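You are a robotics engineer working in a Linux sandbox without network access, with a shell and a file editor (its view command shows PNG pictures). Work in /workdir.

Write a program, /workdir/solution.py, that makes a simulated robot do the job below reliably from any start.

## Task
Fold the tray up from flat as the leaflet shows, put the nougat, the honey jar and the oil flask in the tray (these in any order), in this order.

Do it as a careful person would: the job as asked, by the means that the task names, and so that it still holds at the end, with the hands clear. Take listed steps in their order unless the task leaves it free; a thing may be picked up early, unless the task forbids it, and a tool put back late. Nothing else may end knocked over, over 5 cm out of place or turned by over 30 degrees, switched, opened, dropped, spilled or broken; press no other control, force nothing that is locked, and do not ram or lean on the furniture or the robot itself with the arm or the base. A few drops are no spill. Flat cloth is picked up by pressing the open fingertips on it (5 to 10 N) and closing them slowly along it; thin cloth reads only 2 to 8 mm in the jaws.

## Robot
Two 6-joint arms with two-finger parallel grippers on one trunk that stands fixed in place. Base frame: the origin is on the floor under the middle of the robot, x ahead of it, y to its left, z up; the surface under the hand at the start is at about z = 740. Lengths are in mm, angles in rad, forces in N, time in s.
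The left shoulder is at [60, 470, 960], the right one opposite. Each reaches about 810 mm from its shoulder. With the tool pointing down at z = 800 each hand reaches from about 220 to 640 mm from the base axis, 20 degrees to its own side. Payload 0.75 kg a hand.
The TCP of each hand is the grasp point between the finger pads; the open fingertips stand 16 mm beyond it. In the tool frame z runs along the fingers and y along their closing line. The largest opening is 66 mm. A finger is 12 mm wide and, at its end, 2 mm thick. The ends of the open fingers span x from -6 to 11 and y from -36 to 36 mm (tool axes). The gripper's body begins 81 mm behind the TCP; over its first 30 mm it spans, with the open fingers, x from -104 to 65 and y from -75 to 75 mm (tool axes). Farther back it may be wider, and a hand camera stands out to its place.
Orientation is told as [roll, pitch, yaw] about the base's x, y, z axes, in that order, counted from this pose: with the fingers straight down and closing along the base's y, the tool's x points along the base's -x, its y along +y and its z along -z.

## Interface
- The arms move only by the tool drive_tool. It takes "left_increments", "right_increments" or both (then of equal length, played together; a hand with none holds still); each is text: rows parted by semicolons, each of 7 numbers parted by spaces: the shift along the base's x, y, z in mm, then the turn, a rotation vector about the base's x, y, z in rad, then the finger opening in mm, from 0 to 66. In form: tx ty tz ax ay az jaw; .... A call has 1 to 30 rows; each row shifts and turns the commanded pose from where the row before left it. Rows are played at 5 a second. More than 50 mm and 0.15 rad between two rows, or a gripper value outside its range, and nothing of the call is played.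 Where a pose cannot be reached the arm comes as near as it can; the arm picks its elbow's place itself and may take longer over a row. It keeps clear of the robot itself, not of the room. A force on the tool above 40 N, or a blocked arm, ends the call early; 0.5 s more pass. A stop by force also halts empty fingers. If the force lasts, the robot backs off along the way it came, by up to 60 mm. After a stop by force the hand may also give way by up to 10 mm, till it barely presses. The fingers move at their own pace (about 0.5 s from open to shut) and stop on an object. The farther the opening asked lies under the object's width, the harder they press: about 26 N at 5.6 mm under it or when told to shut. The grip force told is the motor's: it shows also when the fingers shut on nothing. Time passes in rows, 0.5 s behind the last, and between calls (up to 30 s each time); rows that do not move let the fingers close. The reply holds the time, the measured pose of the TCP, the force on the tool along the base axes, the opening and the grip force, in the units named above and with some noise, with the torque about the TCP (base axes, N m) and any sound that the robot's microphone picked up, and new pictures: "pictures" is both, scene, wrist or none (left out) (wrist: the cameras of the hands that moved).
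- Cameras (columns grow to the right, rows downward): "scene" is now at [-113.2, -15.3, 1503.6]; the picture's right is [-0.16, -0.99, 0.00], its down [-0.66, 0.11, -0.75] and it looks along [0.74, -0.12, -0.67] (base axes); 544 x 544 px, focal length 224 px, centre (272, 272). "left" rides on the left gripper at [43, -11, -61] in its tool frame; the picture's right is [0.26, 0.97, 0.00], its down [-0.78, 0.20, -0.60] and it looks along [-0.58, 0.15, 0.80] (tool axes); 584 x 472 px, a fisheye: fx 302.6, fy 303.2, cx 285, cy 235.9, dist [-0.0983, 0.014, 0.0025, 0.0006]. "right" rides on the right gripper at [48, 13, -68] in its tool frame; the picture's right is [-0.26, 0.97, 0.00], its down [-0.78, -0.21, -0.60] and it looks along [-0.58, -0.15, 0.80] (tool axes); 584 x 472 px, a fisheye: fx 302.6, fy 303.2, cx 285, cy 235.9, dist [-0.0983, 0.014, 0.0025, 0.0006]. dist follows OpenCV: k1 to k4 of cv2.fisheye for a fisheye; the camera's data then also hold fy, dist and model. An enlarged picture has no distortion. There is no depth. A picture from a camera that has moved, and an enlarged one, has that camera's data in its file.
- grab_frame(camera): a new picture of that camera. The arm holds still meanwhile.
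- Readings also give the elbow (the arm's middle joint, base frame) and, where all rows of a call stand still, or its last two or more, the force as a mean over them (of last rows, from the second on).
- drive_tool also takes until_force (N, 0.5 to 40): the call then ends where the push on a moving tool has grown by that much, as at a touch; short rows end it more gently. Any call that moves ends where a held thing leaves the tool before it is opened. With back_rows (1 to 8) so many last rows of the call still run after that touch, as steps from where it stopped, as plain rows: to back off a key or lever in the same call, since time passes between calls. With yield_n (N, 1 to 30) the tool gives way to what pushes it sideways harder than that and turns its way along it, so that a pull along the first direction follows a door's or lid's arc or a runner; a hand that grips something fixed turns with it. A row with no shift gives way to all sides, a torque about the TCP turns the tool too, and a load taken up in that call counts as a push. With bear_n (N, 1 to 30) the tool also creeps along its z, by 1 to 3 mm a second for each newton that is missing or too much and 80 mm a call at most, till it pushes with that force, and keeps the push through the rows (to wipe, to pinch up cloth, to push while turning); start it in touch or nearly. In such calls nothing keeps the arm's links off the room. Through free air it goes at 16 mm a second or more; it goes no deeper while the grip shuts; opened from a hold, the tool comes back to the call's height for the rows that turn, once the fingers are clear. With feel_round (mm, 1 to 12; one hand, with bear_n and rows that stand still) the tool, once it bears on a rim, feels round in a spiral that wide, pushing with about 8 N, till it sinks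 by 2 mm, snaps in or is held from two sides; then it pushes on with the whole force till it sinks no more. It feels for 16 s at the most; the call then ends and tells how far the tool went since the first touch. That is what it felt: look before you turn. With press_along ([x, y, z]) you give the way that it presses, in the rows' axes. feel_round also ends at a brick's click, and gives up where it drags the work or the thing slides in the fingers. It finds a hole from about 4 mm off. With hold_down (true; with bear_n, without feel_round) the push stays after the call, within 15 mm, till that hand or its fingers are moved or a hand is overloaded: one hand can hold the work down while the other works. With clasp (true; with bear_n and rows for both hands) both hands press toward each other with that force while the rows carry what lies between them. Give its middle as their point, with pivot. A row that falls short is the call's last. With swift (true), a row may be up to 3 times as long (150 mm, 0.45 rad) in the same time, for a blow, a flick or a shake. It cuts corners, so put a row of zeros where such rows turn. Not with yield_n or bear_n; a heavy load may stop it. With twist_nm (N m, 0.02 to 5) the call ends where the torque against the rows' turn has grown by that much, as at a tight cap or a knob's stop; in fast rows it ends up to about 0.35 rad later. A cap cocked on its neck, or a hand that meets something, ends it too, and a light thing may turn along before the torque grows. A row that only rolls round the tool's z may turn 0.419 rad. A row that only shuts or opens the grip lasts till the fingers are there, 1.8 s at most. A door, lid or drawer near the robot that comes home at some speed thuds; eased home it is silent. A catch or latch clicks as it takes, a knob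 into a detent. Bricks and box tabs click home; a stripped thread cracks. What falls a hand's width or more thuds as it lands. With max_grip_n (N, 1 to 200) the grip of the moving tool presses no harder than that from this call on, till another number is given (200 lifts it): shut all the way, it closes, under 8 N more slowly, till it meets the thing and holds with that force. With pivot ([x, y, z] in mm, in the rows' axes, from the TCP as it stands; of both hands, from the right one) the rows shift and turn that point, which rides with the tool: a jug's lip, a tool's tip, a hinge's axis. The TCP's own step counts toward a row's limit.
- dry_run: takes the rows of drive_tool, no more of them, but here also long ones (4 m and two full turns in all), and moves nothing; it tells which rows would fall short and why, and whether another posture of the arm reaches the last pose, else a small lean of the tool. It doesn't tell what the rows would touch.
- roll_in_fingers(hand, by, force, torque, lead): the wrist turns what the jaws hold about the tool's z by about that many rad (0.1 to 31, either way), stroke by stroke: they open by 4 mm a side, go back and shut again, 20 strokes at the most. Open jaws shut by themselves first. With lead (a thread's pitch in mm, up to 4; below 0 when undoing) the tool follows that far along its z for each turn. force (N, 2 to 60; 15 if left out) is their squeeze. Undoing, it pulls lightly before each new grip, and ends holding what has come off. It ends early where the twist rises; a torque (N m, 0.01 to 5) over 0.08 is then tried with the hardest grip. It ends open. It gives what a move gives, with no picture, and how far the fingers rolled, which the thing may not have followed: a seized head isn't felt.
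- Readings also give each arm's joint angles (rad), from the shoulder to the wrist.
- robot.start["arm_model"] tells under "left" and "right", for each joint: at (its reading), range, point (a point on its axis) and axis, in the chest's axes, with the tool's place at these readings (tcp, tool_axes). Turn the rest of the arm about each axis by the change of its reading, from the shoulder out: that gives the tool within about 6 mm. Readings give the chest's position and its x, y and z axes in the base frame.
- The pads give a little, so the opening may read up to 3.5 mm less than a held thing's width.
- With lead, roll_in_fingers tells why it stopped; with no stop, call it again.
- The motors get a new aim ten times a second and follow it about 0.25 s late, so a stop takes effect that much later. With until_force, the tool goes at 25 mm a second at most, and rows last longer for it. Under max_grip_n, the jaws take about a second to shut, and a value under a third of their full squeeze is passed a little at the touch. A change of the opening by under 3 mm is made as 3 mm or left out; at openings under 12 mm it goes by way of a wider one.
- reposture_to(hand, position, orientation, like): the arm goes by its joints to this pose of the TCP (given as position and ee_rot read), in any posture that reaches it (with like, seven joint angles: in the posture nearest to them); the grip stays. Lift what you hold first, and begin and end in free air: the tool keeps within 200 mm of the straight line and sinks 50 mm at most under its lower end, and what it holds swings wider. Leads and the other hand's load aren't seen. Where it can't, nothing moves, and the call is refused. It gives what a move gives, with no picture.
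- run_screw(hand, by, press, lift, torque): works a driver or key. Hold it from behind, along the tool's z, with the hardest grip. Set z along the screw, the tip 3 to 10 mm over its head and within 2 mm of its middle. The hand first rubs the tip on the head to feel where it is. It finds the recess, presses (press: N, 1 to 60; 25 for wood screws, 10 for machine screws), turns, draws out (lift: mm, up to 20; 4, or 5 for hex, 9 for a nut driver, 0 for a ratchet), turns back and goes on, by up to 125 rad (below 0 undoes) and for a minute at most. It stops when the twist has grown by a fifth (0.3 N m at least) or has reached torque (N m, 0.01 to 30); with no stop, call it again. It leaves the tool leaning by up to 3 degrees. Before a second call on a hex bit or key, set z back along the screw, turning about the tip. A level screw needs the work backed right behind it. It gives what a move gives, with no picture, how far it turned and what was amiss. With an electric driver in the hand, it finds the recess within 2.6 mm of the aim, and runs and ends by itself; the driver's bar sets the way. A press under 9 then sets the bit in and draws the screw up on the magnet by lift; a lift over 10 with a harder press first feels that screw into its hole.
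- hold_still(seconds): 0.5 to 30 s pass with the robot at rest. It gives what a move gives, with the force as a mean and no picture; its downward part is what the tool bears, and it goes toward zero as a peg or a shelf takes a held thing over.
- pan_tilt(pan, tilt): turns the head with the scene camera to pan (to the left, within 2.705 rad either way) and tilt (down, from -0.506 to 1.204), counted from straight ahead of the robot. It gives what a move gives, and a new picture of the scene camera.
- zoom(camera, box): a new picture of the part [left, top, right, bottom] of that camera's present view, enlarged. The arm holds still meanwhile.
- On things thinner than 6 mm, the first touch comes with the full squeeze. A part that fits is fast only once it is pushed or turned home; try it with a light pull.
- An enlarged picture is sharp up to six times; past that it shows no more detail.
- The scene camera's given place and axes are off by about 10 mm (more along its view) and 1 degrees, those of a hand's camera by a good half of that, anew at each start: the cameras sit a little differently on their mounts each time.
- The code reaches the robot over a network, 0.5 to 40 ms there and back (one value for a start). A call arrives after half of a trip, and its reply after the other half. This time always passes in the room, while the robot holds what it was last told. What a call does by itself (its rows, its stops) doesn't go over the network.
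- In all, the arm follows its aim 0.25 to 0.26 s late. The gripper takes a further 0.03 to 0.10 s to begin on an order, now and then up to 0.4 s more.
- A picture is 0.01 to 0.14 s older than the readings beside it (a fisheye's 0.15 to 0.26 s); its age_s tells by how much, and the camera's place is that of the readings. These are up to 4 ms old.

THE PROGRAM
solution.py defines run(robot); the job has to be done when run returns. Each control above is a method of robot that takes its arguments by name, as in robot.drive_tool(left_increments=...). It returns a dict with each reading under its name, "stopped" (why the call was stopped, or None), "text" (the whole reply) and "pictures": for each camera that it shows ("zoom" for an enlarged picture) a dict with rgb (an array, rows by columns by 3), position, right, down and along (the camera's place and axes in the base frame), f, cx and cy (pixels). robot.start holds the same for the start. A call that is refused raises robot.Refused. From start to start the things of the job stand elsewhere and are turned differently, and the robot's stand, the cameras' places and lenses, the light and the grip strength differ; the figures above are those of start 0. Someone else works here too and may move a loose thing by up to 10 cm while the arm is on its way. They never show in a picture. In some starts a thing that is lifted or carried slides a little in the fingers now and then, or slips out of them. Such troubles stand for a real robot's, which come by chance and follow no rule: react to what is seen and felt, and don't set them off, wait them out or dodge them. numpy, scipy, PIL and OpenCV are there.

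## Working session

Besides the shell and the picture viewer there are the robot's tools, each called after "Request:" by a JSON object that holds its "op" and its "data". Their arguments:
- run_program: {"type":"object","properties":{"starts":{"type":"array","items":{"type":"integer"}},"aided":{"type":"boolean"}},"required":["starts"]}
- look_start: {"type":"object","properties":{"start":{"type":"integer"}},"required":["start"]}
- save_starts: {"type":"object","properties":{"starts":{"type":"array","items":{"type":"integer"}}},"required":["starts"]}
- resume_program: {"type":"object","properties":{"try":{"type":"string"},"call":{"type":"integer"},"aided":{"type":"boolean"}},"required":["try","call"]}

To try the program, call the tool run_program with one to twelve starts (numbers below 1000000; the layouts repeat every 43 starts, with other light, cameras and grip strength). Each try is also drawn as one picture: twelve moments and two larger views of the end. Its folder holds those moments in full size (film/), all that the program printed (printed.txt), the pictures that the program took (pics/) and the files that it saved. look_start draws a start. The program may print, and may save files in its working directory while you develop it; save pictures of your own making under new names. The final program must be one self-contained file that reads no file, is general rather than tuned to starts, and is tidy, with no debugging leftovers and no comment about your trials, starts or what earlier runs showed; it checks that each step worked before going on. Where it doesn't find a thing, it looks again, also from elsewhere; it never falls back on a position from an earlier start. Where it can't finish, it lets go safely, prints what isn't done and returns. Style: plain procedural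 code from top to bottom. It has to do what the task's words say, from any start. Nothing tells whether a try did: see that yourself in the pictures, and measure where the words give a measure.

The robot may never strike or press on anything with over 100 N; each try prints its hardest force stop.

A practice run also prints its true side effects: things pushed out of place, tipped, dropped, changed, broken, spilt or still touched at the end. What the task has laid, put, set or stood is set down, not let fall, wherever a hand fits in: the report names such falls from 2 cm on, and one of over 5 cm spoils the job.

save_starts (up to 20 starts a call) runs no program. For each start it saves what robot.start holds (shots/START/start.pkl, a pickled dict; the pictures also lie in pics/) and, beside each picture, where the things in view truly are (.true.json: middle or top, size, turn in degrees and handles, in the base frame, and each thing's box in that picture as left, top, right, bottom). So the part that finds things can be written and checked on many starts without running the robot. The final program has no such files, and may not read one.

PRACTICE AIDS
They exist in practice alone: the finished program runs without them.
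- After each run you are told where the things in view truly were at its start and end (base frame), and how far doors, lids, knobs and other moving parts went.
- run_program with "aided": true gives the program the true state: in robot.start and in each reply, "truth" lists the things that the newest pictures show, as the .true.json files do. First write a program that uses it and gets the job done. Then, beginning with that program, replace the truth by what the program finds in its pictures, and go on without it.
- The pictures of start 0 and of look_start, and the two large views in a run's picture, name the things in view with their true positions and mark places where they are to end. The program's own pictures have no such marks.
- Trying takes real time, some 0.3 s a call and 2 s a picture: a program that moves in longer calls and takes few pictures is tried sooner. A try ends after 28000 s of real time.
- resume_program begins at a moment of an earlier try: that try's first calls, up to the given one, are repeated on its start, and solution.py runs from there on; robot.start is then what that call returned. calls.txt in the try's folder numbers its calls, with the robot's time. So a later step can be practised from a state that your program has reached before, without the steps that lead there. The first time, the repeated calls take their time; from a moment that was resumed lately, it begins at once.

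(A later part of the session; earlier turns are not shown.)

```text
truly, at the start (base frame, mm): tray middle [358.0, 61.0, 741.0], turned -55.0 degrees; nougat middle [484.0, 404.0, 756.0], turned 76.0 degrees; tray inside top [362.0, 64.0, 743.0], turned -55.0 degrees; honey jar middle [408.0, 332.0, 772.0], turned -174.0 degrees; oil flask middle [557.0, -170.0, 803.0], turned -139.0 degrees; tray right front ear middle [367.0, -110.0, 741.0], turned to 0.0 degrees (shut 90.0, open 0.0); tray front wall middle [282.0, 8.0, 741.0], turned to 0.0 degrees (shut 90.0, open 0.0); tray right outer wall middle [442.0, -57.0, 741.0], turned to 0.0 degrees (shut 90.0, open 0.0); tray right wall top middle [459.0, -81.0, 741.0], turned to 0.0 degrees (shut 90.0, open 0.0); tray right inner wall middle [476.0, -105.0, 741.0], turned to 0.0 degrees (shut 90.0, open 0.0); tray right back ear middle [517.0, -4.0, 741.0], turned to 0.0 degrees (shut 90.0, open 0.0); tray back wall middle [434.0, 115.0, 741.0], turned to 0.0 degrees (shut 90.0, open 0.0); tray left back ear middle [350.0, 232.0, 741.0], turned to 0.0 degrees (shut 90.0, open 0.0); tray left front ear middle [200.0, 126.0, 741.0], turned to 0.0 degrees (shut 90.0, open 0.0); tray left outer wall middle [275.0, 180.0, 741.0], turned to 0.0 degrees (shut 90.0, open 0.0); tray left inner wall middle [240.0, 228.0, 741.0], turned to 0.0 degrees (shut 90.0, open 0.0)
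truly, at the end (base frame, mm): tray middle [401.0, 3.0, 741.0], turned -92.0 degrees; nougat middle [517.0, 490.0, 756.0], turned 0.0 degrees; tray inside top [405.0, 3.0, 743.0], turned -92.0 degrees; honey jar middle [358.0, 490.0, 772.0], turned -159.0 degrees; oil flask middle [559.0, -492.0, 803.0], turned -169.0 degrees; tray left front ear middle [333.0, 150.0, 766.0], turned to -8.6 degrees (shut 90.0, open 0.0); tray right front ear middle [322.0, -138.0, 766.0], turned to -8.6 degrees (shut 90.0, open 0.0); tray left inner wall middle [409.0, 207.0, 743.0], turned to -0.1 degrees (shut 90.0, open 0.0); tray left wall top middle [408.0, 178.0, 742.0], turned to 0.2 degrees (shut 90.0, open 0.0); tray left outer wall middle [407.0, 148.0, 742.0], turned to 1.0 degrees (shut 90.0, open 0.0); tray right inner wall middle [392.0, -201.0, 743.0], turned to -0.0 degrees (shut 90.0, open 0.0); tray right wall top middle [393.0, -172.0, 742.0], turned to 0.1 degrees (shut 90.0, open 0.0); tray right outer wall middle [395.0, -142.0, 742.0], turned to 1.0 degrees (shut 90.0, open 0.0)
truly, parts that move: tray right front ear turns from 90 (shut) to 0 (open) degrees: 0 at the start, -21.1 to 0 on the way, -8.6 at the end; tray front wall turns from 90 (shut) to 0 (open) degrees: 0 at the start, 0 to 143.7 on the way, 84.8 at the end; tray right outer wall turns from 90 (shut) to 0 (open) degrees: 0 at the start, 0 to 1.3 on the way, 1 at the end; tray right wall top turns from 90 (shut) to 0 (open) degrees: 0 at the start, 0 to 0.1 on the way, 0.1 at the end; tray right inner wall turns from 90 (shut) to 0 (open) degrees: 0 at the start, 0 to 0 on the way, -0 at the end; tray right back ear turns from 90 (shut) to 0 (open) degrees: 0 at the start, -0.1 to 0.1 on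 the way, 0.1 at the end; tray back wall turns from 90 (shut) to 0 (open) degrees: 0 at the start, 0 to 40.4 on the way, 8.5 at the end; tray left back ear turns from 90 (shut) to 0 (open) degrees: 0 at the start, -0.8 to 0 on the way, 0 at the end
Not done: the tray is not folded, and the three things are not in it (an ear does not fold in).

start 60: the program ran to its end; ended at 1858 s after 1337 calls; force stops 0; side effects: wg honey broken; spilled 70 ml or g; something was spilt; picture: runs/102_start60/film.png
truly, at the start (base frame, mm): tray middle [493.0, -35.0, 741.0], turned -81.0 degrees; nougat middle [569.0, 284.0, 756.0], turned 102.0 degrees; tray inside top [497.0, -34.0, 743.0], turned -81.0 degrees; honey jar middle [395.0, 232.0, 772.0], turned -172.0 degrees; oil flask middle [534.0, -334.0, 803.0], turned -11.0 degrees; tray front wall middle [401.0, -50.0, 741.0], turned to 0.0 degrees (shut 90.0, open 0.0); tray right front ear middle [425.0, -192.0, 741.0], turned to 0.0 degrees (shut 90.0, open 0.0); tray left front ear middle [379.0, 93.0, 741.0], turned to 0.0 degrees (shut 90.0, open 0.0); tray left inner wall middle [460.0, 167.0, 741.0], turned to 0.0 degrees (shut 90.0, open 0.0); tray left wall top middle [464.0, 138.0, 741.0], turned to 0.0 degrees (shut 90.0, open 0.0); tray left outer wall middle [469.0, 108.0, 741.0], turned to 0.0 degrees (shut 90.0, open 0.0); tray right outer wall middle [516.0, -178.0, 741.0], turned to 0.0 degrees (shut 90.0, open 0.0); tray right wall top middle [521.0, -207.0, 741.0], turned to 0.0 degrees (shut 90.0, open 0.0); tray right inner wall middle [526.0, -236.0, 741.0], turned to 0.0 degrees (shut 90.0, open 0.0); tray left back ear middle [560.0, 123.0, 741.0], turned to 0.0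 degrees (shut 90.0, open 0.0); tray back wall middle [585.0, -20.0, 741.0], turned to 0.0 degrees (shut 90.0, open 0.0)
truly, at the end (base frame, mm): tray middle [378.0, -19.0, 741.0], turned -85.0 degrees; nougat middle [374.0, 44.0, 759.0], turned 95.0 degrees; tray inside top [382.0, -19.0, 743.0], turned -85.0 degrees; oil flask middle [533.0, -494.0, 803.0], turned -26.0 degrees; tray right wall top middle [388.0, -134.0, 795.0], turned to 83.9 degrees (shut 90.0, open 0.0); tray left wall top middle [368.0, 96.0, 795.0], turned to 85.3 degrees (shut 90.0, open 0.0); tray right front ear middle [350.0, -137.0, 767.0], turned to 89.6 degrees (shut 90.0, open 0.0); tray right outer wall middle [388.0, -137.0, 768.0], turned to 89.5 degrees (shut 90.0, open 0.0); tray right inner wall middle [387.0, -130.0, 769.0], turned to 95.3 degrees (shut 90.0, open 0.0); tray left outer wall middle [367.0, 99.0, 768.0], turned to 89.5 degrees (shut 90.0, open 0.0); tray left inner wall middle [368.0, 92.0, 769.0], turned to 93.9 degrees (shut 90.0, open 0.0); tray front wall middle [311.0, -25.0, 768.0], turned to 89.4 degrees (shut 90.0, open 0.0)
truly, parts that move: tray front wall turns from 90 (shut) to 0 (open) degrees: 0 at the start, -0.1 to 142 on the way, 89.4 at the end; tray right front ear turns from 90 (shut) to 0 (open) degrees: 0 at the start, -16.3 to 149.9 on the way, 89.6 at the end; tray left front ear turns from 90 (shut) to 0 (open) degrees: 0 at the start, -16.3 to 150 on the way, 89.6 at the end; tray left inner wall turns from 90 (shut) to 0 (open) degrees: 0 at the start, 0 to 110.6 on the way, 93.9 at the end; tray left wall top turns from 90 (shut) to 0 (open) degrees: 0 at the start, 0 to 98.4 on the way, 85.3 at the end; tray left outer wall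 turns from 90 (shut) to 0 (open) degrees: 0 at the start, -0.1 to 90.6 on the way, 89.5 at the end; tray right outer wall turns from 90 (shut) to 0 (open) degrees: 0 at the start, -0.1 to 90.5 on the way, 89.5 at the end; tray right wall top turns from 90 (shut) to 0 (open) degrees: 0 at the start, 0 to 98.6 on the way, 83.9 at the end
Not done: the tray is folded, but not all three things are in it (the honey jar is not in the tray).

start 61: the program ran to its end; ended at 1178 s after 857 calls; force stops 0; side effects: none; picture: runs/102_start61/film.png
truly, at the start (base frame, mm): tray middle [353.0, -104.0, 741.0], turned -69.0 degrees; nougat middle [536.0, 38.0, 756.0], turned -12.0 degrees; tray inside top [356.0, -102.0, 743.0], turned -69.0 degrees; honey jar middle [328.0, 241.0, 772.0], turned 136.0 degrees; oil flask middle [558.0, -314.0, 803.0], turned -74.0 degrees; tray left inner wall middle [280.0, 87.0, 741.0], turned to 0.0 degrees (shut 90.0, open 0.0); tray left wall top middle [290.0, 60.0, 741.0], turned to 0.0 degrees (shut 90.0, open 0.0); tray left back ear middle [387.0, 64.0, 741.0], turned to 0.0 degrees (shut 90.0, open 0.0); tray left outer wall middle [301.0, 32.0, 741.0], turned to 0.0 degrees (shut 90.0, open 0.0); tray left front ear middle [215.0, -1.0, 741.0], turned to 0.0 degrees (shut 90.0, open 0.0); tray front wall middle [265.0, -137.0, 741.0], turned to 0.0 degrees (shut 90.0, open 0.0); tray right front ear middle [318.0, -271.0, 741.0], turned to 0.0 degrees (shut 90.0, open 0.0); tray right outer wall middle [404.0, -239.0, 741.0], turned to 0.0 degrees (shut 90.0, open 0.0); tray back wall middle [440.0, -71.0, 741.0], turned to 0.0 degrees (shut 90.0, open 0.0); tray right wall top middle [415.0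, -267.0, 741.0], turned to 0.0 degrees (shut 90.0, open 0.0); tray right inner wall middle [425.0, -295.0, 741.0], turned to 0.0 degrees (shut 90.0, open 0.0)
truly, at the end (base frame, mm): tray middle [385.0, 0.0, 741.0], turned -89.0 degrees; nougat middle [385.0, 62.0, 759.0], turned -89.0 degrees; tray inside top [389.0, 0.0, 743.0], turned -89.0 degrees; honey jar middle [387.0, -13.0, 775.0], turned 91.0 degrees; oil flask middle [386.0, -76.0, 806.0], turned 2.0 degrees; tray left wall top middle [382.0, 115.0, 795.0], turned to 85.3 degrees (shut 90.0, open 0.0); tray right wall top middle [388.0, -115.0, 795.0], turned to 86.0 degrees (shut 90.0, open 0.0); tray left outer wall middle [382.0, 119.0, 768.0], turned to 89.5 degrees (shut 90.0, open 0.0); tray left front ear middle [345.0, 114.0, 767.0], turned to 89.6 degrees (shut 90.0, open 0.0); tray left inner wall middle [382.0, 112.0, 769.0], turned to 93.9 degrees (shut 90.0, open 0.0); tray right outer wall middle [388.0, -118.0, 768.0], turned to 89.5 degrees (shut 90.0, open 0.0); tray right inner wall middle [388.0, -111.0, 769.0], turned to 93.2 degrees (shut 90.0, open 0.0)
truly, parts that move: tray left inner wall turns from 90 (shut) to 0 (open) degrees: 0 at the start, 0 to 114.4 on the way, 93.9 at the end; tray left wall top turns from 90 (shut) to 0 (open) degrees: 0 at the start, 0 to 98.2 on the way, 85.3 at the end; tray left back ear turns from 90 (shut) to 0 (open) degrees: 0 at the start, -1 to 148.1 on the way, 89.6 at the end; tray left outer wall turns from 90 (shut) to 0 (open) degrees: 0 at the start, -0.1 to 90.5 on the way, 89.5 at the end; tray left front ear turns from 90 (shut) to 0 (open) degrees: 0 at the start, -25.5 to 150 on the way, 89.6 at the end; tray front wall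 turns from 90 (shut) to 0 (open) degrees: 0 at the start, 0 to 145.3 on the way, 89.4 at the end; tray right front ear turns from 90 (shut) to 0 (open) degrees: 0 at the start, -25.5 to 149.7 on the way, 89.6 at the end; tray right outer wall turns from 90 (shut) to 0 (open) degrees: 0 at the start, -0.1 to 90.5 on the way, 89.5 at the end
Done: the tray is folded, and the nougat, the honey jar and the oil flask are in it.

start 62: the program ran to its end; ended at 1095 s after 801 calls; force stops 2, the hardest at 41 N; side effects: none; picture: runs/102_start62/film.png
truly, at the start (base frame, mm): tray middle [431.0, -11.0, 741.0], turned -95.0 degrees; nougat middle [368.0, 302.0, 756.0], turned 43.0 degrees; tray inside top [435.0, -11.0, 743.0], turned -95.0 degrees; honey jar middle [270.0, 333.0, 772.0], turned 87.0 degrees; oil flask middle [550.0, -354.0, 803.0], turned 70.0 degrees; tray left front ear middle [353.0, 141.0, 741.0], turned to 0.0 degrees (shut 90.0, open 0.0); tray left wall top middle [447.0, 164.0, 741.0], turned to 0.0 degrees (shut 90.0, open 0.0); tray left inner wall middle [449.0, 193.0, 741.0], turned to 0.0 degrees (shut 90.0, open 0.0); tray left outer wall middle [444.0, 134.0, 741.0], turned to 0.0 degrees (shut 90.0, open 0.0); tray left back ear middle [535.0, 125.0, 741.0], turned to 0.0 degrees (shut 90.0, open 0.0); tray front wall middle [339.0, -2.0, 741.0], turned to 0.0 degrees (shut 90.0, open 0.0); tray right front ear middle [327.0, -147.0, 741.0], turned to 0.0 degrees (shut 90.0, open 0.0); tray back wall middle [524.0, -19.0, 741.0], turned to 0.0 degrees (shut 90.0, open 0.0); tray right outer wall middle [419.0, -155.0, 741.0], turned to 0.0 degrees (shut 90.0, open 0.0); tray right wall top middle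 [416.0, -185.0, 741.0], turned to 0.0 degrees (shut 90.0, open 0.0); tray right inner wall middle [414.0, -214.0, 741.0], turned to 0.0 degrees (shut 90.0, open 0.0)
truly, at the end (base frame, mm): tray middle [380.0, -13.0, 741.0], turned -87.0 degrees; nougat middle [377.0, 46.0, 759.0], turned -86.0 degrees; tray inside top [384.0, -13.0, 743.0], turned -87.0 degrees; honey jar middle [383.0, -24.0, 775.0], turned 30.0 degrees; oil flask middle [386.0, -87.0, 806.0], turned 148.0 degrees; tray right wall top middle [386.0, -128.0, 795.0], turned to 86.2 degrees (shut 90.0, open 0.0); tray left wall top middle [373.0, 102.0, 795.0], turned to 86.0 degrees (shut 90.0, open 0.0); tray right outer wall middle [386.0, -132.0, 768.0], turned to 89.5 degrees (shut 90.0, open 0.0); tray right inner wall middle [386.0, -124.0, 769.0], turned to 93.0 degrees (shut 90.0, open 0.0); tray left outer wall middle [373.0, 105.0, 768.0], turned to 89.5 degrees (shut 90.0, open 0.0); tray left inner wall middle [374.0, 98.0, 769.0], turned to 93.2 degrees (shut 90.0, open 0.0)
truly, parts that move: tray left front ear turns from 90 (shut) to 0 (open) degrees: 0 at the start, -13.8 to 149.2 on the way, 89.6 at the end; tray left wall top turns from 90 (shut) to 0 (open) degrees: 0 at the start, 0 to 99.1 on the way, 86 at the end; tray left inner wall turns from 90 (shut) to 0 (open) degrees: 0 at the start, 0 to 117.8 on the way, 93.2 at the end; tray left outer wall turns from 90 (shut) to 0 (open) degrees: 0 at the start, -0.1 to 90.8 on the way, 89.5 at the end; tray left back ear turns from 90 (shut) to 0 (open) degrees: 0 at the start, 0 to 149.4 on the way, 89.6 at the end; tray front wall turns from 90 (shut) to 0 (open) degrees: 0 at the start, 0 to 141.2 on the way, 89.4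 at the end; tray right front ear turns from 90 (shut) to 0 (open) degrees: 0 at the start, -13.8 to 149.1 on the way, 89.6 at the end; tray back wall turns from 90 (shut) to 0 (open) degrees: 0 at the start, 0 to 131.3 on the way, 89.6 at the end
Done: the tray is folded, and the nougat, the honey jar and the oil flask are in it.

start 63: the program ran to its end; ended at 1043 s after 764 calls; force stops 0; side effects: none; picture: runs/102_start63/film.png
truly, at the start (base frame, mm): tray middle [450.0, 17.0, 741.0], turned -87.0 degrees; nougat middle [642.0, 266.0, 756.0], turned 144.0 degrees; tray inside top [454.0, 17.0, 743.0], turned -87.0 degrees; honey jar middle [455.0, 302.0, 772.0], turned -25.0 degrees; oil flask middle [338.0, -251.0, 803.0], turned 47.0 degrees; tray front wall middle [357.0, 13.0, 741.0], turned to 0.0 degrees (shut 90.0, open 0.0); tray right front ear middle [365.0, -131.0, 741.0], turned to 0.0 degrees (shut 90.0, open 0.0); tray left front ear middle [352.0, 157.0, 741.0], turned to 0.0 degrees (shut 90.0, open 0.0); tray right outer wall middle [456.0, -128.0, 741.0], turned to 0.0 degrees (shut 90.0, open 0.0); tray right wall top middle [458.0, -158.0, 741.0], turned to 0.0 degrees (shut 90.0, open 0.0); tray right inner wall middle [459.0, -187.0, 741.0], turned to 0.0 degrees (shut 90.0, open 0.0); tray left outer wall middle [444.0, 162.0, 741.0], turned to 0.0 degrees (shut 90.0, open 0.0); tray left wall top middle [442.0, 192.0, 741.0], turned to 0.0 degrees (shut 90.0, open 0.0); tray left inner wall middle [441.0, 221.0, 741.0], turned to 0.0 degrees (shut 90.0, open 0.0); tray back wall middle [543.0, 21.0, 741.0], turned to 0.0 degrees (shut 90.0, open 0.0); tray right back ear middle [548.0, -123.0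, 741.0], turned to 0.0 degrees (shut 90.0, open 0.0)
truly, at the end (base frame, mm): tray middle [390.0, -2.0, 741.0], turned -90.0 degrees; nougat middle [391.0, 60.0, 759.0], turned 92.0 degrees; tray inside top [394.0, -2.0, 743.0], turned -90.0 degrees; honey jar middle [391.0, -11.0, 775.0], turned -83.0 degrees; oil flask middle [392.0, -74.0, 806.0], turned 92.0 degrees; tray left wall top middle [390.0, 114.0, 795.0], turned to 86.0 degrees (shut 90.0, open 0.0); tray right wall top middle [390.0, -117.0, 795.0], turned to 85.8 degrees (shut 90.0, open 0.0); tray left outer wall middle [390.0, 117.0, 768.0], turned to 89.5 degrees (shut 90.0, open 0.0); tray left inner wall middle [390.0, 110.0, 769.0], turned to 93.2 degrees (shut 90.0, open 0.0); tray right outer wall middle [390.0, -120.0, 768.0], turned to 89.5 degrees (shut 90.0, open 0.0); tray right inner wall middle [390.0, -113.0, 769.0], turned to 93.4 degrees (shut 90.0, open 0.0)
truly, parts that move: tray front wall turns from 90 (shut) to 0 (open) degrees: 0 at the start, 0 to 144.8 on the way, 89.4 at the end; tray right front ear turns from 90 (shut) to 0 (open) degrees: 0 at the start, -24.2 to 148.9 on the way, 89.6 at the end; tray left front ear turns from 90 (shut) to 0 (open) degrees: 0 at the start, -24.2 to 148.7 on the way, 89.6 at the end; tray right outer wall turns from 90 (shut) to 0 (open) degrees: 0 at the start, -0.1 to 90.5 on the way, 89.5 at the end; tray right wall top turns from 90 (shut) to 0 (open) degrees: 0 at the start, 0 to 98.7 on the way, 85.8 at the end; tray right inner wall turns from 90 (shut) to 0 (open) degrees: 0 at the start, 0 to 109.6 on the way, 93.4 at the end; tray left outer wall turns from 90 (shut) to 0 (open) degrees: 0 at the start, -0.1 to 90.6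 on the way, 89.5 at the end; tray left wall top turns from 90 (shut) to 0 (open) degrees: 0 at the start, 0 to 99.3 on the way, 86 at the end
Done: the tray is folded, and the nougat, the honey jar and the oil flask are in it.

start 64: the program ran to its end; ended at 1113 s after 800 calls; force stops 0; side effects: none; picture: runs/102_start64/film.png
truly, at the start (base frame, mm): tray middle [455.0, -6.0, 741.0], turned 101.0 degrees; nougat middle [403.0, 299.0, 756.0], turned -116.0 degrees; tray inside top [451.0, -7.0, 743.0], turned 101.0 degrees; honey jar middle [279.0, 229.0, 772.0], turned 29.0 degrees; oil flask middle [490.0, -342.0, 803.0], turned 129.0 degrees; tray right wall top middle [422.0, 165.0, 741.0], turned to 0.0 degrees (shut 90.0, open 0.0); tray right outer wall middle [428.0, 136.0, 741.0], turned to 0.0 degrees (shut 90.0, open 0.0); tray right inner wall middle [417.0, 194.0, 741.0], turned to 0.0 degrees (shut 90.0, open 0.0); tray right back ear middle [338.0, 118.0, 741.0], turned to 0.0 degrees (shut 90.0, open 0.0); tray right front ear middle [518.0, 153.0, 741.0], turned to 0.0 degrees (shut 90.0, open 0.0); tray back wall middle [363.0, -24.0, 741.0], turned to 0.0 degrees (shut 90.0, open 0.0); tray front wall middle [547.0, 11.0, 741.0], turned to 0.0 degrees (shut 90.0, open 0.0); tray left back ear middle [392.0, -165.0, 741.0], turned to 0.0 degrees (shut 90.0, open 0.0); gift tray leaflet middle [706.0, 54.0, 873.0], turned -87.0 degrees; tray left outer wall middle [482.0, -149.0, 741.0], turned to 0.0 degrees (shut 90.0, open 0.0); tray left wall top middle [488.0, -178.0, 741.0], turned to 0.0 degrees (shut 90.0, open 0.0)
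truly, at the end (base frame, mm): tray middle [377.0, -7.0, 741.0], turned 88.0 degrees; nougat middle [382.0, 55.0, 759.0], turned 87.0 degrees; tray inside top [373.0, -7.0, 743.0], turned 88.0 degrees; honey jar middle [379.0, -17.0, 775.0], turned -18.0 degrees; oil flask middle [376.0, -81.0, 806.0], turned -157.0 degrees; tray right wall top middle [381.0, 108.0, 795.0], turned to 85.3 degrees (shut 90.0, open 0.0); tray left wall top middle [373.0, -122.0, 795.0], turned to 84.2 degrees (shut 90.0, open 0.0); tray right back ear middle [344.0, 110.0, 767.0], turned to 89.6 degrees (shut 90.0, open 0.0); tray right outer wall middle [382.0, 112.0, 768.0], turned to 89.5 degrees (shut 90.0, open 0.0); tray right inner wall middle [381.0, 105.0, 769.0], turned to 93.9 degrees (shut 90.0, open 0.0); tray left outer wall middle [373.0, -125.0, 768.0], turned to 89.5 degrees (shut 90.0, open 0.0); tray left inner wall middle [373.0, -118.0, 769.0], turned to 95.0 degrees (shut 90.0, open 0.0)
truly, parts that move: tray right wall top turns from 90 (shut) to 0 (open) degrees: 0 at the start, 0 to 98.5 on the way, 85.3 at the end; tray right outer wall turns from 90 (shut) to 0 (open) degrees: 0 at the start, -0.1 to 90.5 on the way, 89.5 at the end; tray right inner wall turns from 90 (shut) to 0 (open) degrees: 0 at the start, 0 to 111.4 on the way, 93.9 at the end; tray right back ear turns from 90 (shut) to 0 (open) degrees: 0 at the start, -22 to 151.1 on the way, 89.6 at the end; tray right front ear turns from 90 (shut) to 0 (open) degrees: 0 at the start, -0.1 to 149.7 on the way, 89.6 at the end; tray back wall turns from 90 (shut) to 0 (open) degrees: 0 at the start, 0 to 144 on the way, 89.4 at the end; tray front wall turns from 90 (shut) to 0 (open) degrees: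 0 at the start, 0 to 127.9 on the way, 89.6 at the end; tray left back ear turns from 90 (shut) to 0 (open) degrees: 0 at the start, -22 to 150.3 on the way, 89.6 at the end
Done: the tray is folded, and the nougat, the honey jar and the oil flask are in it.
```

```bash
cd /workdir; ls runs/102_start60 runs/102_start60/film; ls runs/102_start60/pics | wc -l; cat runs/102_start60/printed.txt; cat src/h_carry.py src/i_run.py
```

```text
runs/102_start60:
calls.txt
film
film.png
pics
printed.txt
solution.py

runs/102_start60/film:
00_0s.png
01_52s.png
02_100s.png
03_181s.png
04_286s.png
05_438s.png
06_631s.png
07_778s.png
08_960s.png
09_1245s.png
10_1531s.png
11_1858s.png
516
Not done: the tray is folded, but not all three things are in it (the honey jar is not in the tray).


# ---------------------------------------------------------------- carrying the three things

GRIPPER = np.array([(x, y, -97) for x in np.linspace(-104, 60, 7) for y in np.linspace(-75, 75, 6)] + [(70, 0, -70)]
                   + [(x * (5 + back / 5), y * (36 + back * 0.46), -back)
                      for x in (1, -1) for y in (1, -1) for back in range(0, 81, 16)])
AIR = 185


def footprint(item):
    return item.height / 2 + 8 if item.lying else item.radius


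def gap_to_others(item, points):
    """How far the nearest of these points stays from the other two things."""
    return min(np.maximum(np.linalg.norm(points[:, :2] - other.at, axis=1) - footprint(other),
                          points[:, 2] - other.height).min() for other in ITEMS if other is not item)


def crowding(item, at, axes):
    """A cost for how near the open gripper comes to anything else, with its fingertips at this pose."""
    points = at + GRIPPER @ axes.T
    gaps = [gap_to_others(item, points), (on_map(S.room, points) + 0.3 * points[:, 2]).min(),
            np.maximum(points[:, 0] - 185, points[:, 2] - 100).min()]
    if S.x[crease(WALL[1])] > 45:
        from_walls = abs((abs(in_tray(points)) - [114, HALF_WIDTH]).max(1))
        gaps.append(np.maximum(from_walls, points[:, 2] - 55).min())
    return np.maximum(0, 20 - np.array(gaps)).sum() / 4


def heading(hand, at):
    x, y = at[:2] - S.arm[hand].points[1][:2]
    return np.degrees(np.arctan2(y, x))


def grips(item, leans):
    """The ways to take an item, as hand, yaw and lean, the best first."""
    ways, at = [], np.r_[item.at, item.hold]
    yaws = [(yaw, 0) for yaw in range(-120, 121, 15)]
    if item is NOUGAT:
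        yaws = [(item.turn + half + askew, abs(askew) / 5) for half in (-180, 0) for askew in (0, -10, 10, -20, 20)]
    for hand in HANDS:
        for yaw, cost in yaws:
            ways += [(cost + abs(lean - 8) / 10 + abs(yaw - heading(hand, at)) / 90 - SIDE[hand] * at[1] / 100
                      + crowding(item, at, pointing(yaw, lean)), hand, yaw, lean) for lean in leans if abs(yaw) < 150]
    return [way[1:] for way in sorted(ways)]


def in_the_way(item, at, spare=0):
    """Whether an item at this place is where the blank is yet to slide, or where the hands work while they fold."""
    gaps = [(abs(in_tray(at, tray)) - [232, 120]).max() for tray in np.linspace(S.x[TRAY], BENCH, 8)]
    return min(gaps) < item.margin + spare or (abs(in_tray(at, BENCH)) - spare < [440, item.berth]).all()


def parking_places(item, hand, lean):
    """Free places beside the bench, as cost, place and yaw."""
    for x in range(340, 601, 20):
        for y in (465, 490, 515, 540):
            at = np.array([x, y * SIDE[hand], item.hold], float)
            if on_map(S.room, at)[0] > item.radius + 35 and not in_the_way(item, at, 20):
                gap = gap_to_others(item, at[None] * [1, 1, 0]) - item.radius
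                cost = np.linalg.norm(at[:2] - item.at) / 200 + abs(y - 490) / 50 + max(0, 90 - gap) / 10
                yield cost + crowding(item, at, pointing(0, lean)), at, 0


def tray_places(item, hand, lean):
    """Free places in the tray, as cost, place and yaw; the fingers close across the tray."""
    (origin, turn), yaw = tray_frame(), np.degrees(S.x[TRAY][2]) - 90 - 90 * SIDE[hand]
    for u in np.arange(-72, 73, 9):
        for v in (0, -12, 12):
            at = origin * [1, 1, 0] + turn @ [u, v, item.hold + CARD]
            gap = gap_to_others(item, at[None] * [1, 1, 0]) - item.radius
            if abs(u) + item.radius < 100 and gap > 3:
                cost = abs(u - item.slot) / 20 + abs(v) / 6 + max(0, 10 - gap)
                yield cost + crowding(item, at, pointing(yaw, lean)), at, yaw


def follows(hand, poses):
    """Whether an arm takes all these poses, each a place, a yaw and a lean, without straightening its wrist."""
    return all(abs(yaw) < 170 and reaches(hand, np.array(at), pointing(yaw, lean), TIP, TABLE, 0.2)
               for *at, yaw, lean in poses)


def plan_righting(item):
    """How to take a toppled item across its waist and stand it up, or else lay it down where that can be done.

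    A way is the hand's yaw from the item's top, its first and last lean, and its last yaw toward its own side.
    """
    standing = ((0, -40, 50, 90), (180, 42, -48, -90))
    turning = [(half, lean, lean, half - 90) for half in (0, 180) for lean in (0, 25)]
    for ways, most in ((standing, 1), (turning, np.inf)):
        plans = []
        for hand in HANDS:
            for half, lean, last_lean, outward in ways:
                yaw, last_yaw = (item.turn + half + 180) % 360 - 180, outward * SIDE[hand]
                grip = [0, 0, item.radius] + 9 * pointing(yaw, lean)[:, 2]
                start = np.r_[item.at, 0] + grip
                crowd = crowding(item, start, pointing(yaw, lean))
                if crowd > most or not follows(hand, [(*start, yaw, lean), (*item.at, AIR, yaw, lean / 3)]):
                    continue
                for cost, place, _ in sorted(parking_places(item, hand, 0), key=lambda way: way[0])[:12]:
                    place[2] = item.waist - 6 if ways is standing else grip[2]
                    track = np.linspace([*start[:2], 90, yaw, lean], [*place[:2], 90, last_yaw, last_lean], 9)
                    if follows(hand, [*track, (*place, last_yaw, last_lean)]):
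                        plans.append(SimpleNamespace(hand=hand, grip=grip, yaw=yaw, lean=lean, place=place,
                                                     last_yaw=last_yaw, last_lean=last_lean,
                                                     cost=cost + crowd + abs(last_yaw - yaw) / 180))
                        break
        if plans:
            return min(plans, key=lambda plan: plan.cost)
    return None


def plan_move(item, places):
    """The best way to take an item that lets the same hand set it down on one of these places."""
    def in_reach(hand, at, yaw, lean):
        return all(reaches(hand, np.r_[at[:2], z], pointing(yaw, lean), TIP, TABLE) for z in (item.hold, AIR))

    if item.lying:
        return plan_righting(item)
    for hand, yaw, lean in grips(item, (15, 25) if places is tray_places else range(-10, 51, 10)):
        if in_reach(hand, item.at, yaw, lean):
            for _, place, last_yaw in sorted(places(item, hand, lean), key=lambda way: way[0])[:25]:
                if in_reach(hand, place, last_yaw, lean):
                    return SimpleNamespace(hand=hand, grip=np.array([0, 0, item.hold]), yaw=yaw, lean=lean, place=place,
                                           last_yaw=last_yaw, last_lean=lean)
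    return None


def swing(hand, at, yaw, lean, step):
    """Move a hand to a place, turning it by way of straight ahead and never through its wrist's stop."""
    start, axes = aimed(hand, frame=TABLE)
    first_yaw = np.degrees(np.arctan2(-axes[0, 1], axes[1, 1]))
    first_lean = np.degrees(np.arctan2(axes[:, 2] @ about(2, first_yaw)[:, 0], -axes[2, 2]))
    poses = np.linspace([*start, first_yaw, first_lean], [*at, yaw, lean], 5)[1:]
    return travel(hand, [goal(pose[:3], pointing(*pose[3:])) for pose in poses], TIP, step, TABLE)


def lookout(item, plan):
    """The place, yaw and lean from which a hand's camera shows all of an item."""
    if not item.lying:
        return np.r_[item.at, item.height + 22], plan.yaw, plan.lean
    yaw = heading(plan.hand, item.at)
    return np.r_[item.at, AIR] - 60 * about(2, yaw)[:, 0], yaw, 15


def approach(item, places):
    """Bring a hand over an item until its camera shows it where it was expected; gives the plan for moving it."""
    hand = None
    for _ in range(4):
        plan, planned = plan_move(item, places), SimpleNamespace(**vars(item))
        if not plan or hand == OTHER[plan.hand]:
            return None
        hand, (hover, yaw, lean) = plan.hand, lookout(item, plan)
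        swing(hand, np.r_[hover[:2], AIR], yaw, lean, 30)
        for _ in range(3):
            expected, (hover, yaw, lean) = item.at, lookout(item, plan)
            arrive(hand, hover, pointing(yaw, lean), TIP, 3, TABLE)
            seen = spot(photograph(hand), item, np.linalg.norm(MAP - item.at, axis=2) < 150, (item.lying,))
            turned = abs((item.turn - planned.turn + 90) % 180 - 90) > 8
            if not seen or turned or np.linalg.norm(item.at - planned.at) > 25:
                break
            if np.linalg.norm(item.at - expected) < 5:
                return plan
        rise(hand, AIR, frame=TABLE)
        if not seen:
            break
    return None


def holds(hand, item):
    return 0.62 * item.width < width(hand) < item.width + 14 and grip_force(hand) > 1


def take(item, plan):
    hand, at, axes = plan.hand, np.r_[item.at, 0] + plan.grip, pointing(plan.yaw, plan.lean)
    if item.lying:
        swing(hand, np.r_[at[:2], AIR], plan.yaw, plan.lean / 3, 30)
    arrive(hand, np.r_[at[:2], 75 if item.lying else item.height + 8], axes, TIP, 1.5, TABLE)
    travel(hand, [goal(at)], TIP, 6, TABLE)
    if felt(hand)[2] > 10 or where(hand, frame=TABLE)[0][2] > at[2] + 12:
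        return False
    arrive(hand, at, axes, TIP, 2, TABLE)
    work(hand, [goal(jaw=item.width + 9, rows=2), goal(jaw=0, rows=8)], max_grip_n=item.grip)
    for _ in range(8):
        before = width(hand)
        wait()
        if before - width(hand) < 0.4:
            break
    settle(hand, free=True)
    state('took g%.1f' % grip_force(hand), hand)
    return holds(hand, item)


def headroom(item, at):
    """How high a carried item has to pass over a place."""
    tops = [other.height for other in ITEMS
            if other is not item and np.linalg.norm(at - other.at) < footprint(other) + 85]
    if S.x[crease(WALL[1])] > 45 and (abs(in_tray(at)) < [200, 150]).all():
        tops.append(WALL_HEIGHT + 18)
    return 22 + max(tops + [CARD])


def stand_down(hand, place, axes):
    """Lower what a hand holds till it is felt to stand, and take the push off it."""
    travel(hand, [goal(place + [0, 0, 14])], TIP, 8, TABLE)
    for above in range(8, -9, -2):
        if felt(hand)[2] > 7:
            break
        travel(hand, [goal(place + [0, 0, above], axes)], TIP, 4, TABLE)
    if felt(hand)[2] > 12:
        travel(hand, [goal(aimed(hand, frame=TABLE)[0] + [0, 0, (felt(hand)[2] - 10) / 3])], TIP, 4, TABLE)


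def carry(item, plan):
    """Take a held item to its place, no higher than the way there asks, and stand it down."""
    hand, start = plan.hand, where(plan.hand, frame=TABLE)[0]
    place = plan.place + [0, 0, start[2] - plan.grip[2]]
    track = np.linspace([*start[:2], plan.yaw, plan.lean], [*place[:2], plan.last_yaw, plan.last_lean], 30)
    heights = np.maximum.accumulate([headroom(item, at) for at in track[:, :2]]) + (place if item.lying else start)[2]
    first = 0
    for last in sorted({max(0, np.argmax(heights > heights[0]) - 1), 29} - {0}):
        for index, within in ((first, 6), (last, 2 if last == 29 else 12)):
            at, (yaw, lean) = np.r_[track[index, :2], heights[last]], track[index, 2:]
            if holds(hand, item):
                swing(hand, at, yaw, lean, 16 if index == last else 10)
            if holds(hand, item):
                arrive(hand, at, pointing(yaw, lean), TIP, within, TABLE)
        first = last
    if holds(hand, item):
        stand_down(hand, place, pointing(plan.last_yaw, plan.last_lean))
    state('set %s' % holds(hand, item), hand)


def move_item(item, places):
    """Move an item to one of these places; the next survey shows whether it got there."""
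    plan = approach(item, places)
    DEBUG('plan', item.name, plan)
    if plan:
        if take(item, plan):
            S.carrying = plan
            carry(item, plan)
            S.carrying = None
        travel(plan.hand, [goal(jaw=item.width + 16, rows=4)], max_grip_n=200)
        rise(plan.hand, AIR, frame=TABLE)


def clear_bench():
    for _ in range(14):
        survey()
        crowd = [item for item in ITEMS if item.lying or in_the_way(item, item.at)]
        if not crowd:
            return
        for item in crowd[::-1]:
            if plan_move(item, parking_places):
                move_item(item, parking_places)
                break
    raise Trouble("the %s is in the way of folding" % crowd[0].name)


def bring_to_bench():
    for _ in range(4):
        slide_blank()
        calibrate(LOW_LOOKS[:1])
        clear_bench()
        if (abs(S.x[TRAY] - BENCH) < [18, 18, 0.07]).all():
            return
    raise Trouble("the flat tray does not slide to where it can be folded")


def is_packed(item):
    return (abs(in_tray(item.at)) < [98, 54]).all()


def fill_tray():
    for _ in range(16):
        survey()
        item = next((item for item in ITEMS if not is_packed(item)), None)
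        if item is None:
            return
        move_item(item, tray_places if plan_move(item, tray_places) else parking_places)
    raise Trouble("the %s is not in the tray" % item.name)


# ---------------------------------------------------------------- the job

def fold_tray():
    """Fold the blank in the leaflet's order: the long walls, the four ears, then each end with its tabs."""
    stand_by(*HANDS)
    find_blank()
    learn_mounts()
    calibrate(HIGH_LOOKS)
    clear_bench()
    bring_to_bench()
    calibrate(LOW_LOOKS[1:])
    fold_wall(1, 156)
    fold_wall(-1, 130)
    for hand in HANDS:
        fold_ears(hand)
    clear_bench()
    for hand in HANDS:
        close_end(hand)


def give_up():
    """Stand down what is carried, stop pressing, open the jaws and take both hands up."""
    for hand in HANDS:
        settle(hand)
        if S.carrying and S.carrying.hand == hand:
            at, axes = aimed(hand, frame=TABLE)
            stand_down(hand, np.r_[at[:2], S.carrying.place[2]], axes)
        let_go(hand)
    stand_by(*HANDS)


def run(robot):
    S.robot, S.reply, S.head = robot, robot.start, robot.start["pictures"]["scene"]
    start_arms()
    start_estimate()
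    undone = "the tray is not folded, and the three things are not in it"
    try:
        fold_tray()
        undone = "the tray is folded, but not all three things are in it"
        fill_tray()
        print("Done: the tray is folded, and the nougat, the honey jar and the oil flask are in it.")
    except (Trouble, robot.Refused) as trouble:
        print("Not done: %s (%s)." % (undone, trouble))
        give_up()
```

View /workdir/runs/102_start60/film.png

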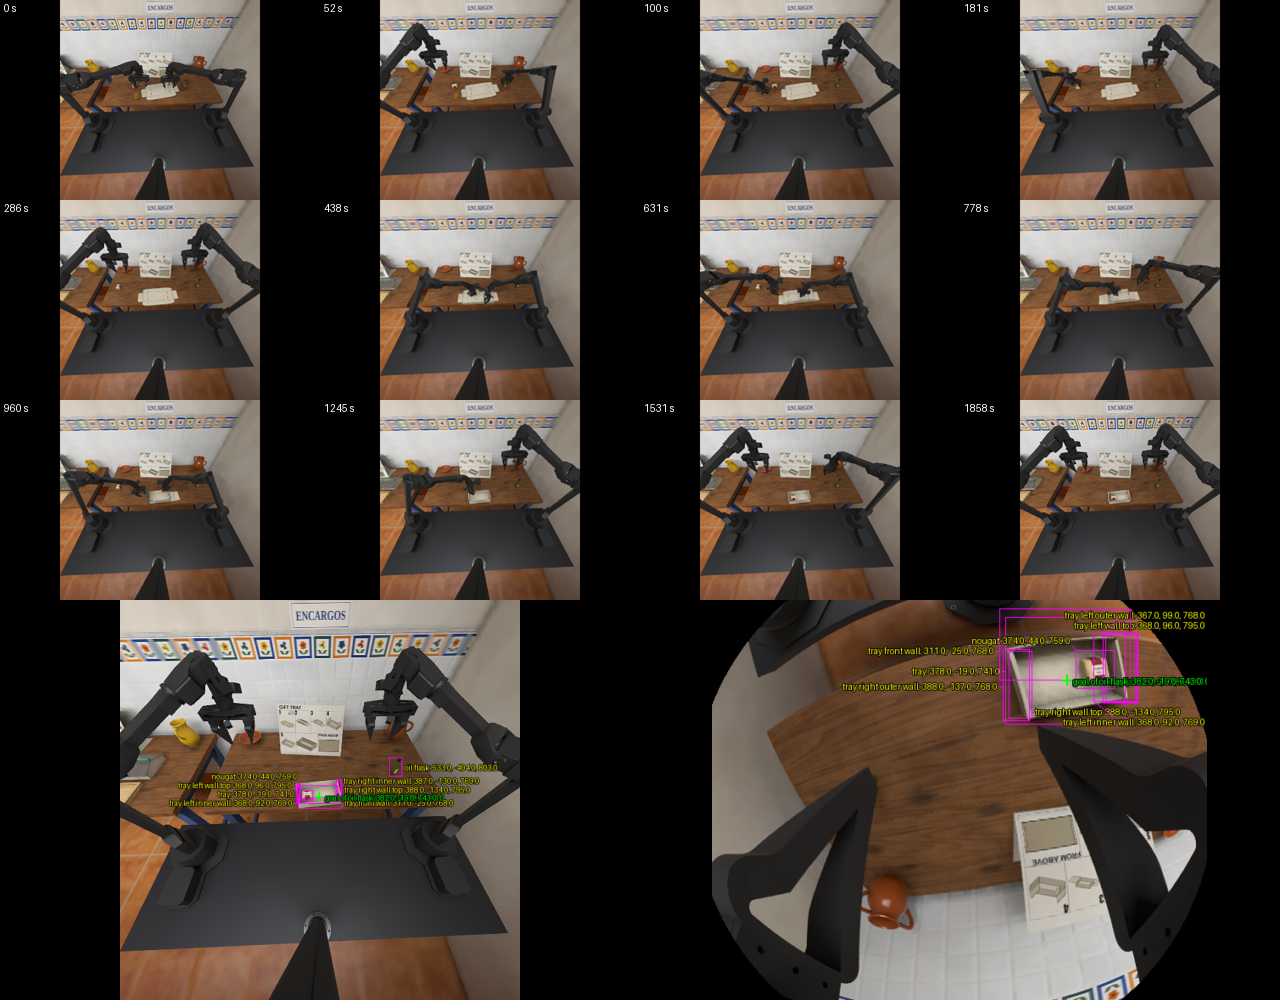

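View /workdir/runs/102_start59/film.png

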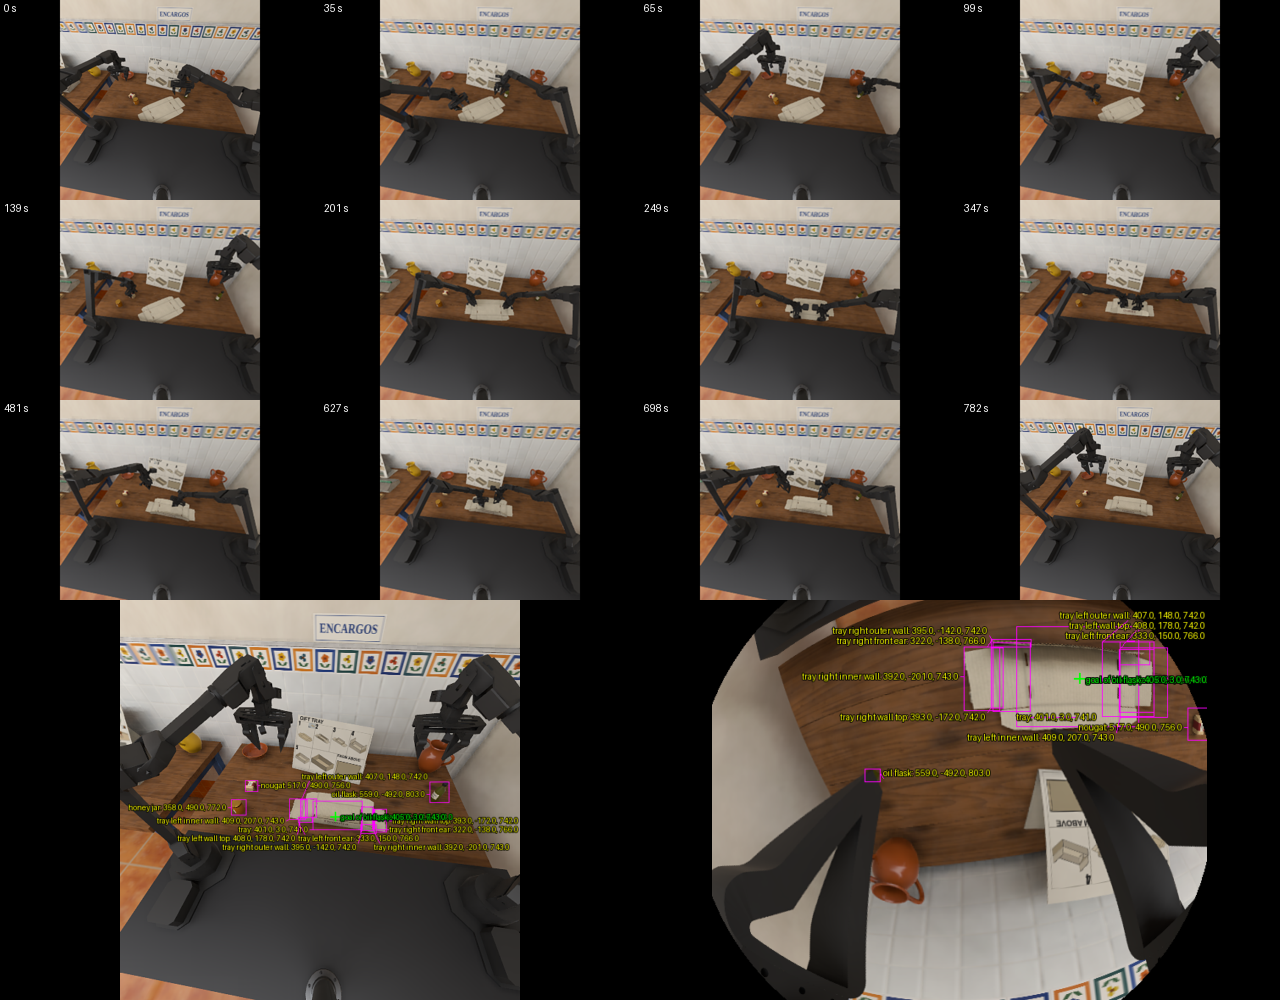

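```bash
cd /workdir && head -c 1500 runs/102_start60/calls.txt; echo; sed -n 40,150p runs/102_start60/calls.txt | cut -c1-170; ls runs/102_start60/pics | grep png | head -50 | tr '\n' ' '
```

```text
1 2.2 s drive_tool
2 2.2 s zoom
3 5.8 s drive_tool
4 6.9 s hold_still
5 6.9 s grab_frame
6 10.0 s drive_tool
7 13.3 s drive_tool
8 14.3 s hold_still
9 14.4 s grab_frame
10 18.3 s drive_tool
11 22.8 s drive_tool
12 23.9 s hold_still
13 23.9 s grab_frame
14 24.9 s hold_still
15 25.0 s grab_frame
16 27.6 s drive_tool
17 28.6 s hold_still
18 28.6 s grab_frame
19 29.7 s hold_still
20 29.7 s grab_frame
21 32.5 s drive_tool
22 33.5 s hold_still
23 33.5 s grab_frame
24 34.6 s hold_still
25 34.6 s grab_frame
26 37.4 s drive_tool
27 37.5 s zoom
28 37.6 s zoom
29 37.7 s zoom
30 41.5 s drive_tool
31 42.8 s drive_tool
32 43.8 s hold_still
33 43.9 s grab_frame
34 44.8 s drive_tool
35 45.5 s drive_tool
36 46.3 s drive_tool
37 47.0 s drive_tool
38 50.5 s drive_tool
39 51.5 s drive_tool
40 52.2 s drive_tool
41 55.1 s drive_tool
42 56.1 s hold_still
43 57.5 s drive_tool
44 58.2 s drive_tool
45 61.1 s drive_tool
46 61.9 s drive_tool
47 62.6 s drive_tool
48 63.5 s drive_tool
49 64.4 s drive_tool
50 65.2 s drive_tool
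51 65.9 s drive_tool
52 66.6 s drive_tool
53 67.3 s drive_tool
54 68.0 s drive_tool
55 70.4 s drive_tool
56 72.7 s drive_tool
57 75.8 s drive_tool
58 75.8 s zoom
59 76.0 s zoom
60 76.0 s zoom
61 79.0 s drive_tool
62 81.4 s drive_tool
63 82.1 s drive_tool
64 82.8 s drive_tool
65 83.8 s hold_still
66 83.9 s grab_frame
67 84.8 s drive_tool
68 85.7 s drive_tool
69 86.4 s drive_tool
70 87.1 s drive_tool
71 89.2 s drive_tool
72 90.0 s drive_tool
73 90.7 s drive_tool
74 93.6 s drive_tool
75
40 52.2 s drive_tool
41 55.1 s drive_tool
42 56.1 s hold_still
43 57.5 s drive_tool
44 58.2 s drive_tool
45 61.1 s drive_tool
46 61.9 s drive_tool
47 62.6 s drive_tool
48 63.5 s drive_tool
49 64.4 s drive_tool
50 65.2 s drive_tool
51 65.9 s drive_tool
52 66.6 s drive_tool
53 67.3 s drive_tool
54 68.0 s drive_tool
55 70.4 s drive_tool
56 72.7 s drive_tool
57 75.8 s drive_tool
58 75.8 s zoom
59 76.0 s zoom
60 76.0 s zoom
61 79.0 s drive_tool
62 81.4 s drive_tool
63 82.1 s drive_tool
64 82.8 s drive_tool
65 83.8 s hold_still
66 83.9 s grab_frame
67 84.8 s drive_tool
68 85.7 s drive_tool
69 86.4 s drive_tool
70 87.1 s drive_tool
71 89.2 s drive_tool
72 90.0 s drive_tool
73 90.7 s drive_tool
74 93.6 s drive_tool
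75 94.7 s hold_still
76 96.0 s drive_tool
77 96.7 s drive_tool
78 99.5 s drive_tool
79 101.2 s drive_tool
80 103.4 s drive_tool
81 105.5 s drive_tool
82 105.5 s zoom
83 105.7 s zoom
84 105.7 s zoom
85 108.6 s drive_tool
86 109.6 s hold_still
87 109.6 s grab_frame
88 111.8 s drive_tool
89 114.0 s drive_tool
90 115.0 s hold_still
91 115.0 s grab_frame
92 117.4 s drive_tool
93 119.9 s drive_tool
94 120.9 s hold_still
95 120.9 s grab_frame
96 123.1 s drive_tool
97 125.6 s drive_tool
98 126.7 s hold_still
99 126.7 s grab_frame
100 128.9 s drive_tool
101 131.5 s drive_tool
102 132.5 s hold_still
103 132.5 s grab_frame
104 135.0 s drive_tool
105 137.8 s drive_tool
106 138.8 s hold_still
107 138.8 s grab_frame
108 141.5 s drive_tool
109 145.3 s drive_tool
110 148.0 s drive_tool
111 148.8 s drive_tool
112 149.5 s drive_tool
113 150.2 s drive_tool
114 151.2 s hold_still
115 151.2 s grab_frame
116 153.9 s drive_tool
117 155.3 s drive_tool
118 158.2 s drive_tool
119 159.0 s drive_tool
120 159.7 s drive_tool
121 160.7 s hold_still
122 160.7 s grab_frame
123 162.0 s drive_tool
124 162.7 s drive_tool
125 163.4 s drive_tool
126 165.2 s drive_tool
127 165.9 s drive_tool
128 166.6 s drive_tool
129 167.3 s drive_tool
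130 170.9 s drive_tool
131 171.9 s hold_still
132 173.2 s drive_tool
133 174.1 s drive_tool
134 177.9 s drive_tool
135 178.6 s drive_tool
136 179.3 s drive_tool
137 180.2 s drive_tool
138 181.4 s drive_tool
139 182.1 s drive_tool
140 182.8 s drive_tool
141 183.5 s drive_tool
142 184.2 s drive_tool
143 185.0 s drive_tool
144 185.7 s drive_tool
145 186.4 s drive_tool
146 187.1 s drive_tool
147 188.7 s drive_tool
148 191.4 s drive_tool
149 194.5 s drive_tool
150 194.6 s zoom
000_left.png 000_right.png 000_scene.png 002_zoom.png 006_left.png 011_right.png 016_left.png 018_right.png 022_left.png 024_right.png 027_left.png 030_right.png 032_zoom.png 033_zoom.png 034_zoom.png 039_right.png 070_zoom.png 071_zoom.png 072_zoom.png 079_left.png 099_zoom.png 1000_zoom.png 1001_zoom.png 1002_zoom.png 1005_left.png 100_zoom.png 1010_right.png 1014_left.png 1018_right.png 101_zoom.png 1022_left.png 1026_right.png 1029_zoom.png 1030_zoom.png 1031_zoom.png 1034_left.png 1038_right.png 1042_left.png 1046_right.png 104_left.png 1050_left.png 1054_right.png 1058_zoom.png 1059_zoom.png 1060_zoom.png 1063_left.png 1067_right.png 1071_left.png 1075_right.png 1079_left.png 
```

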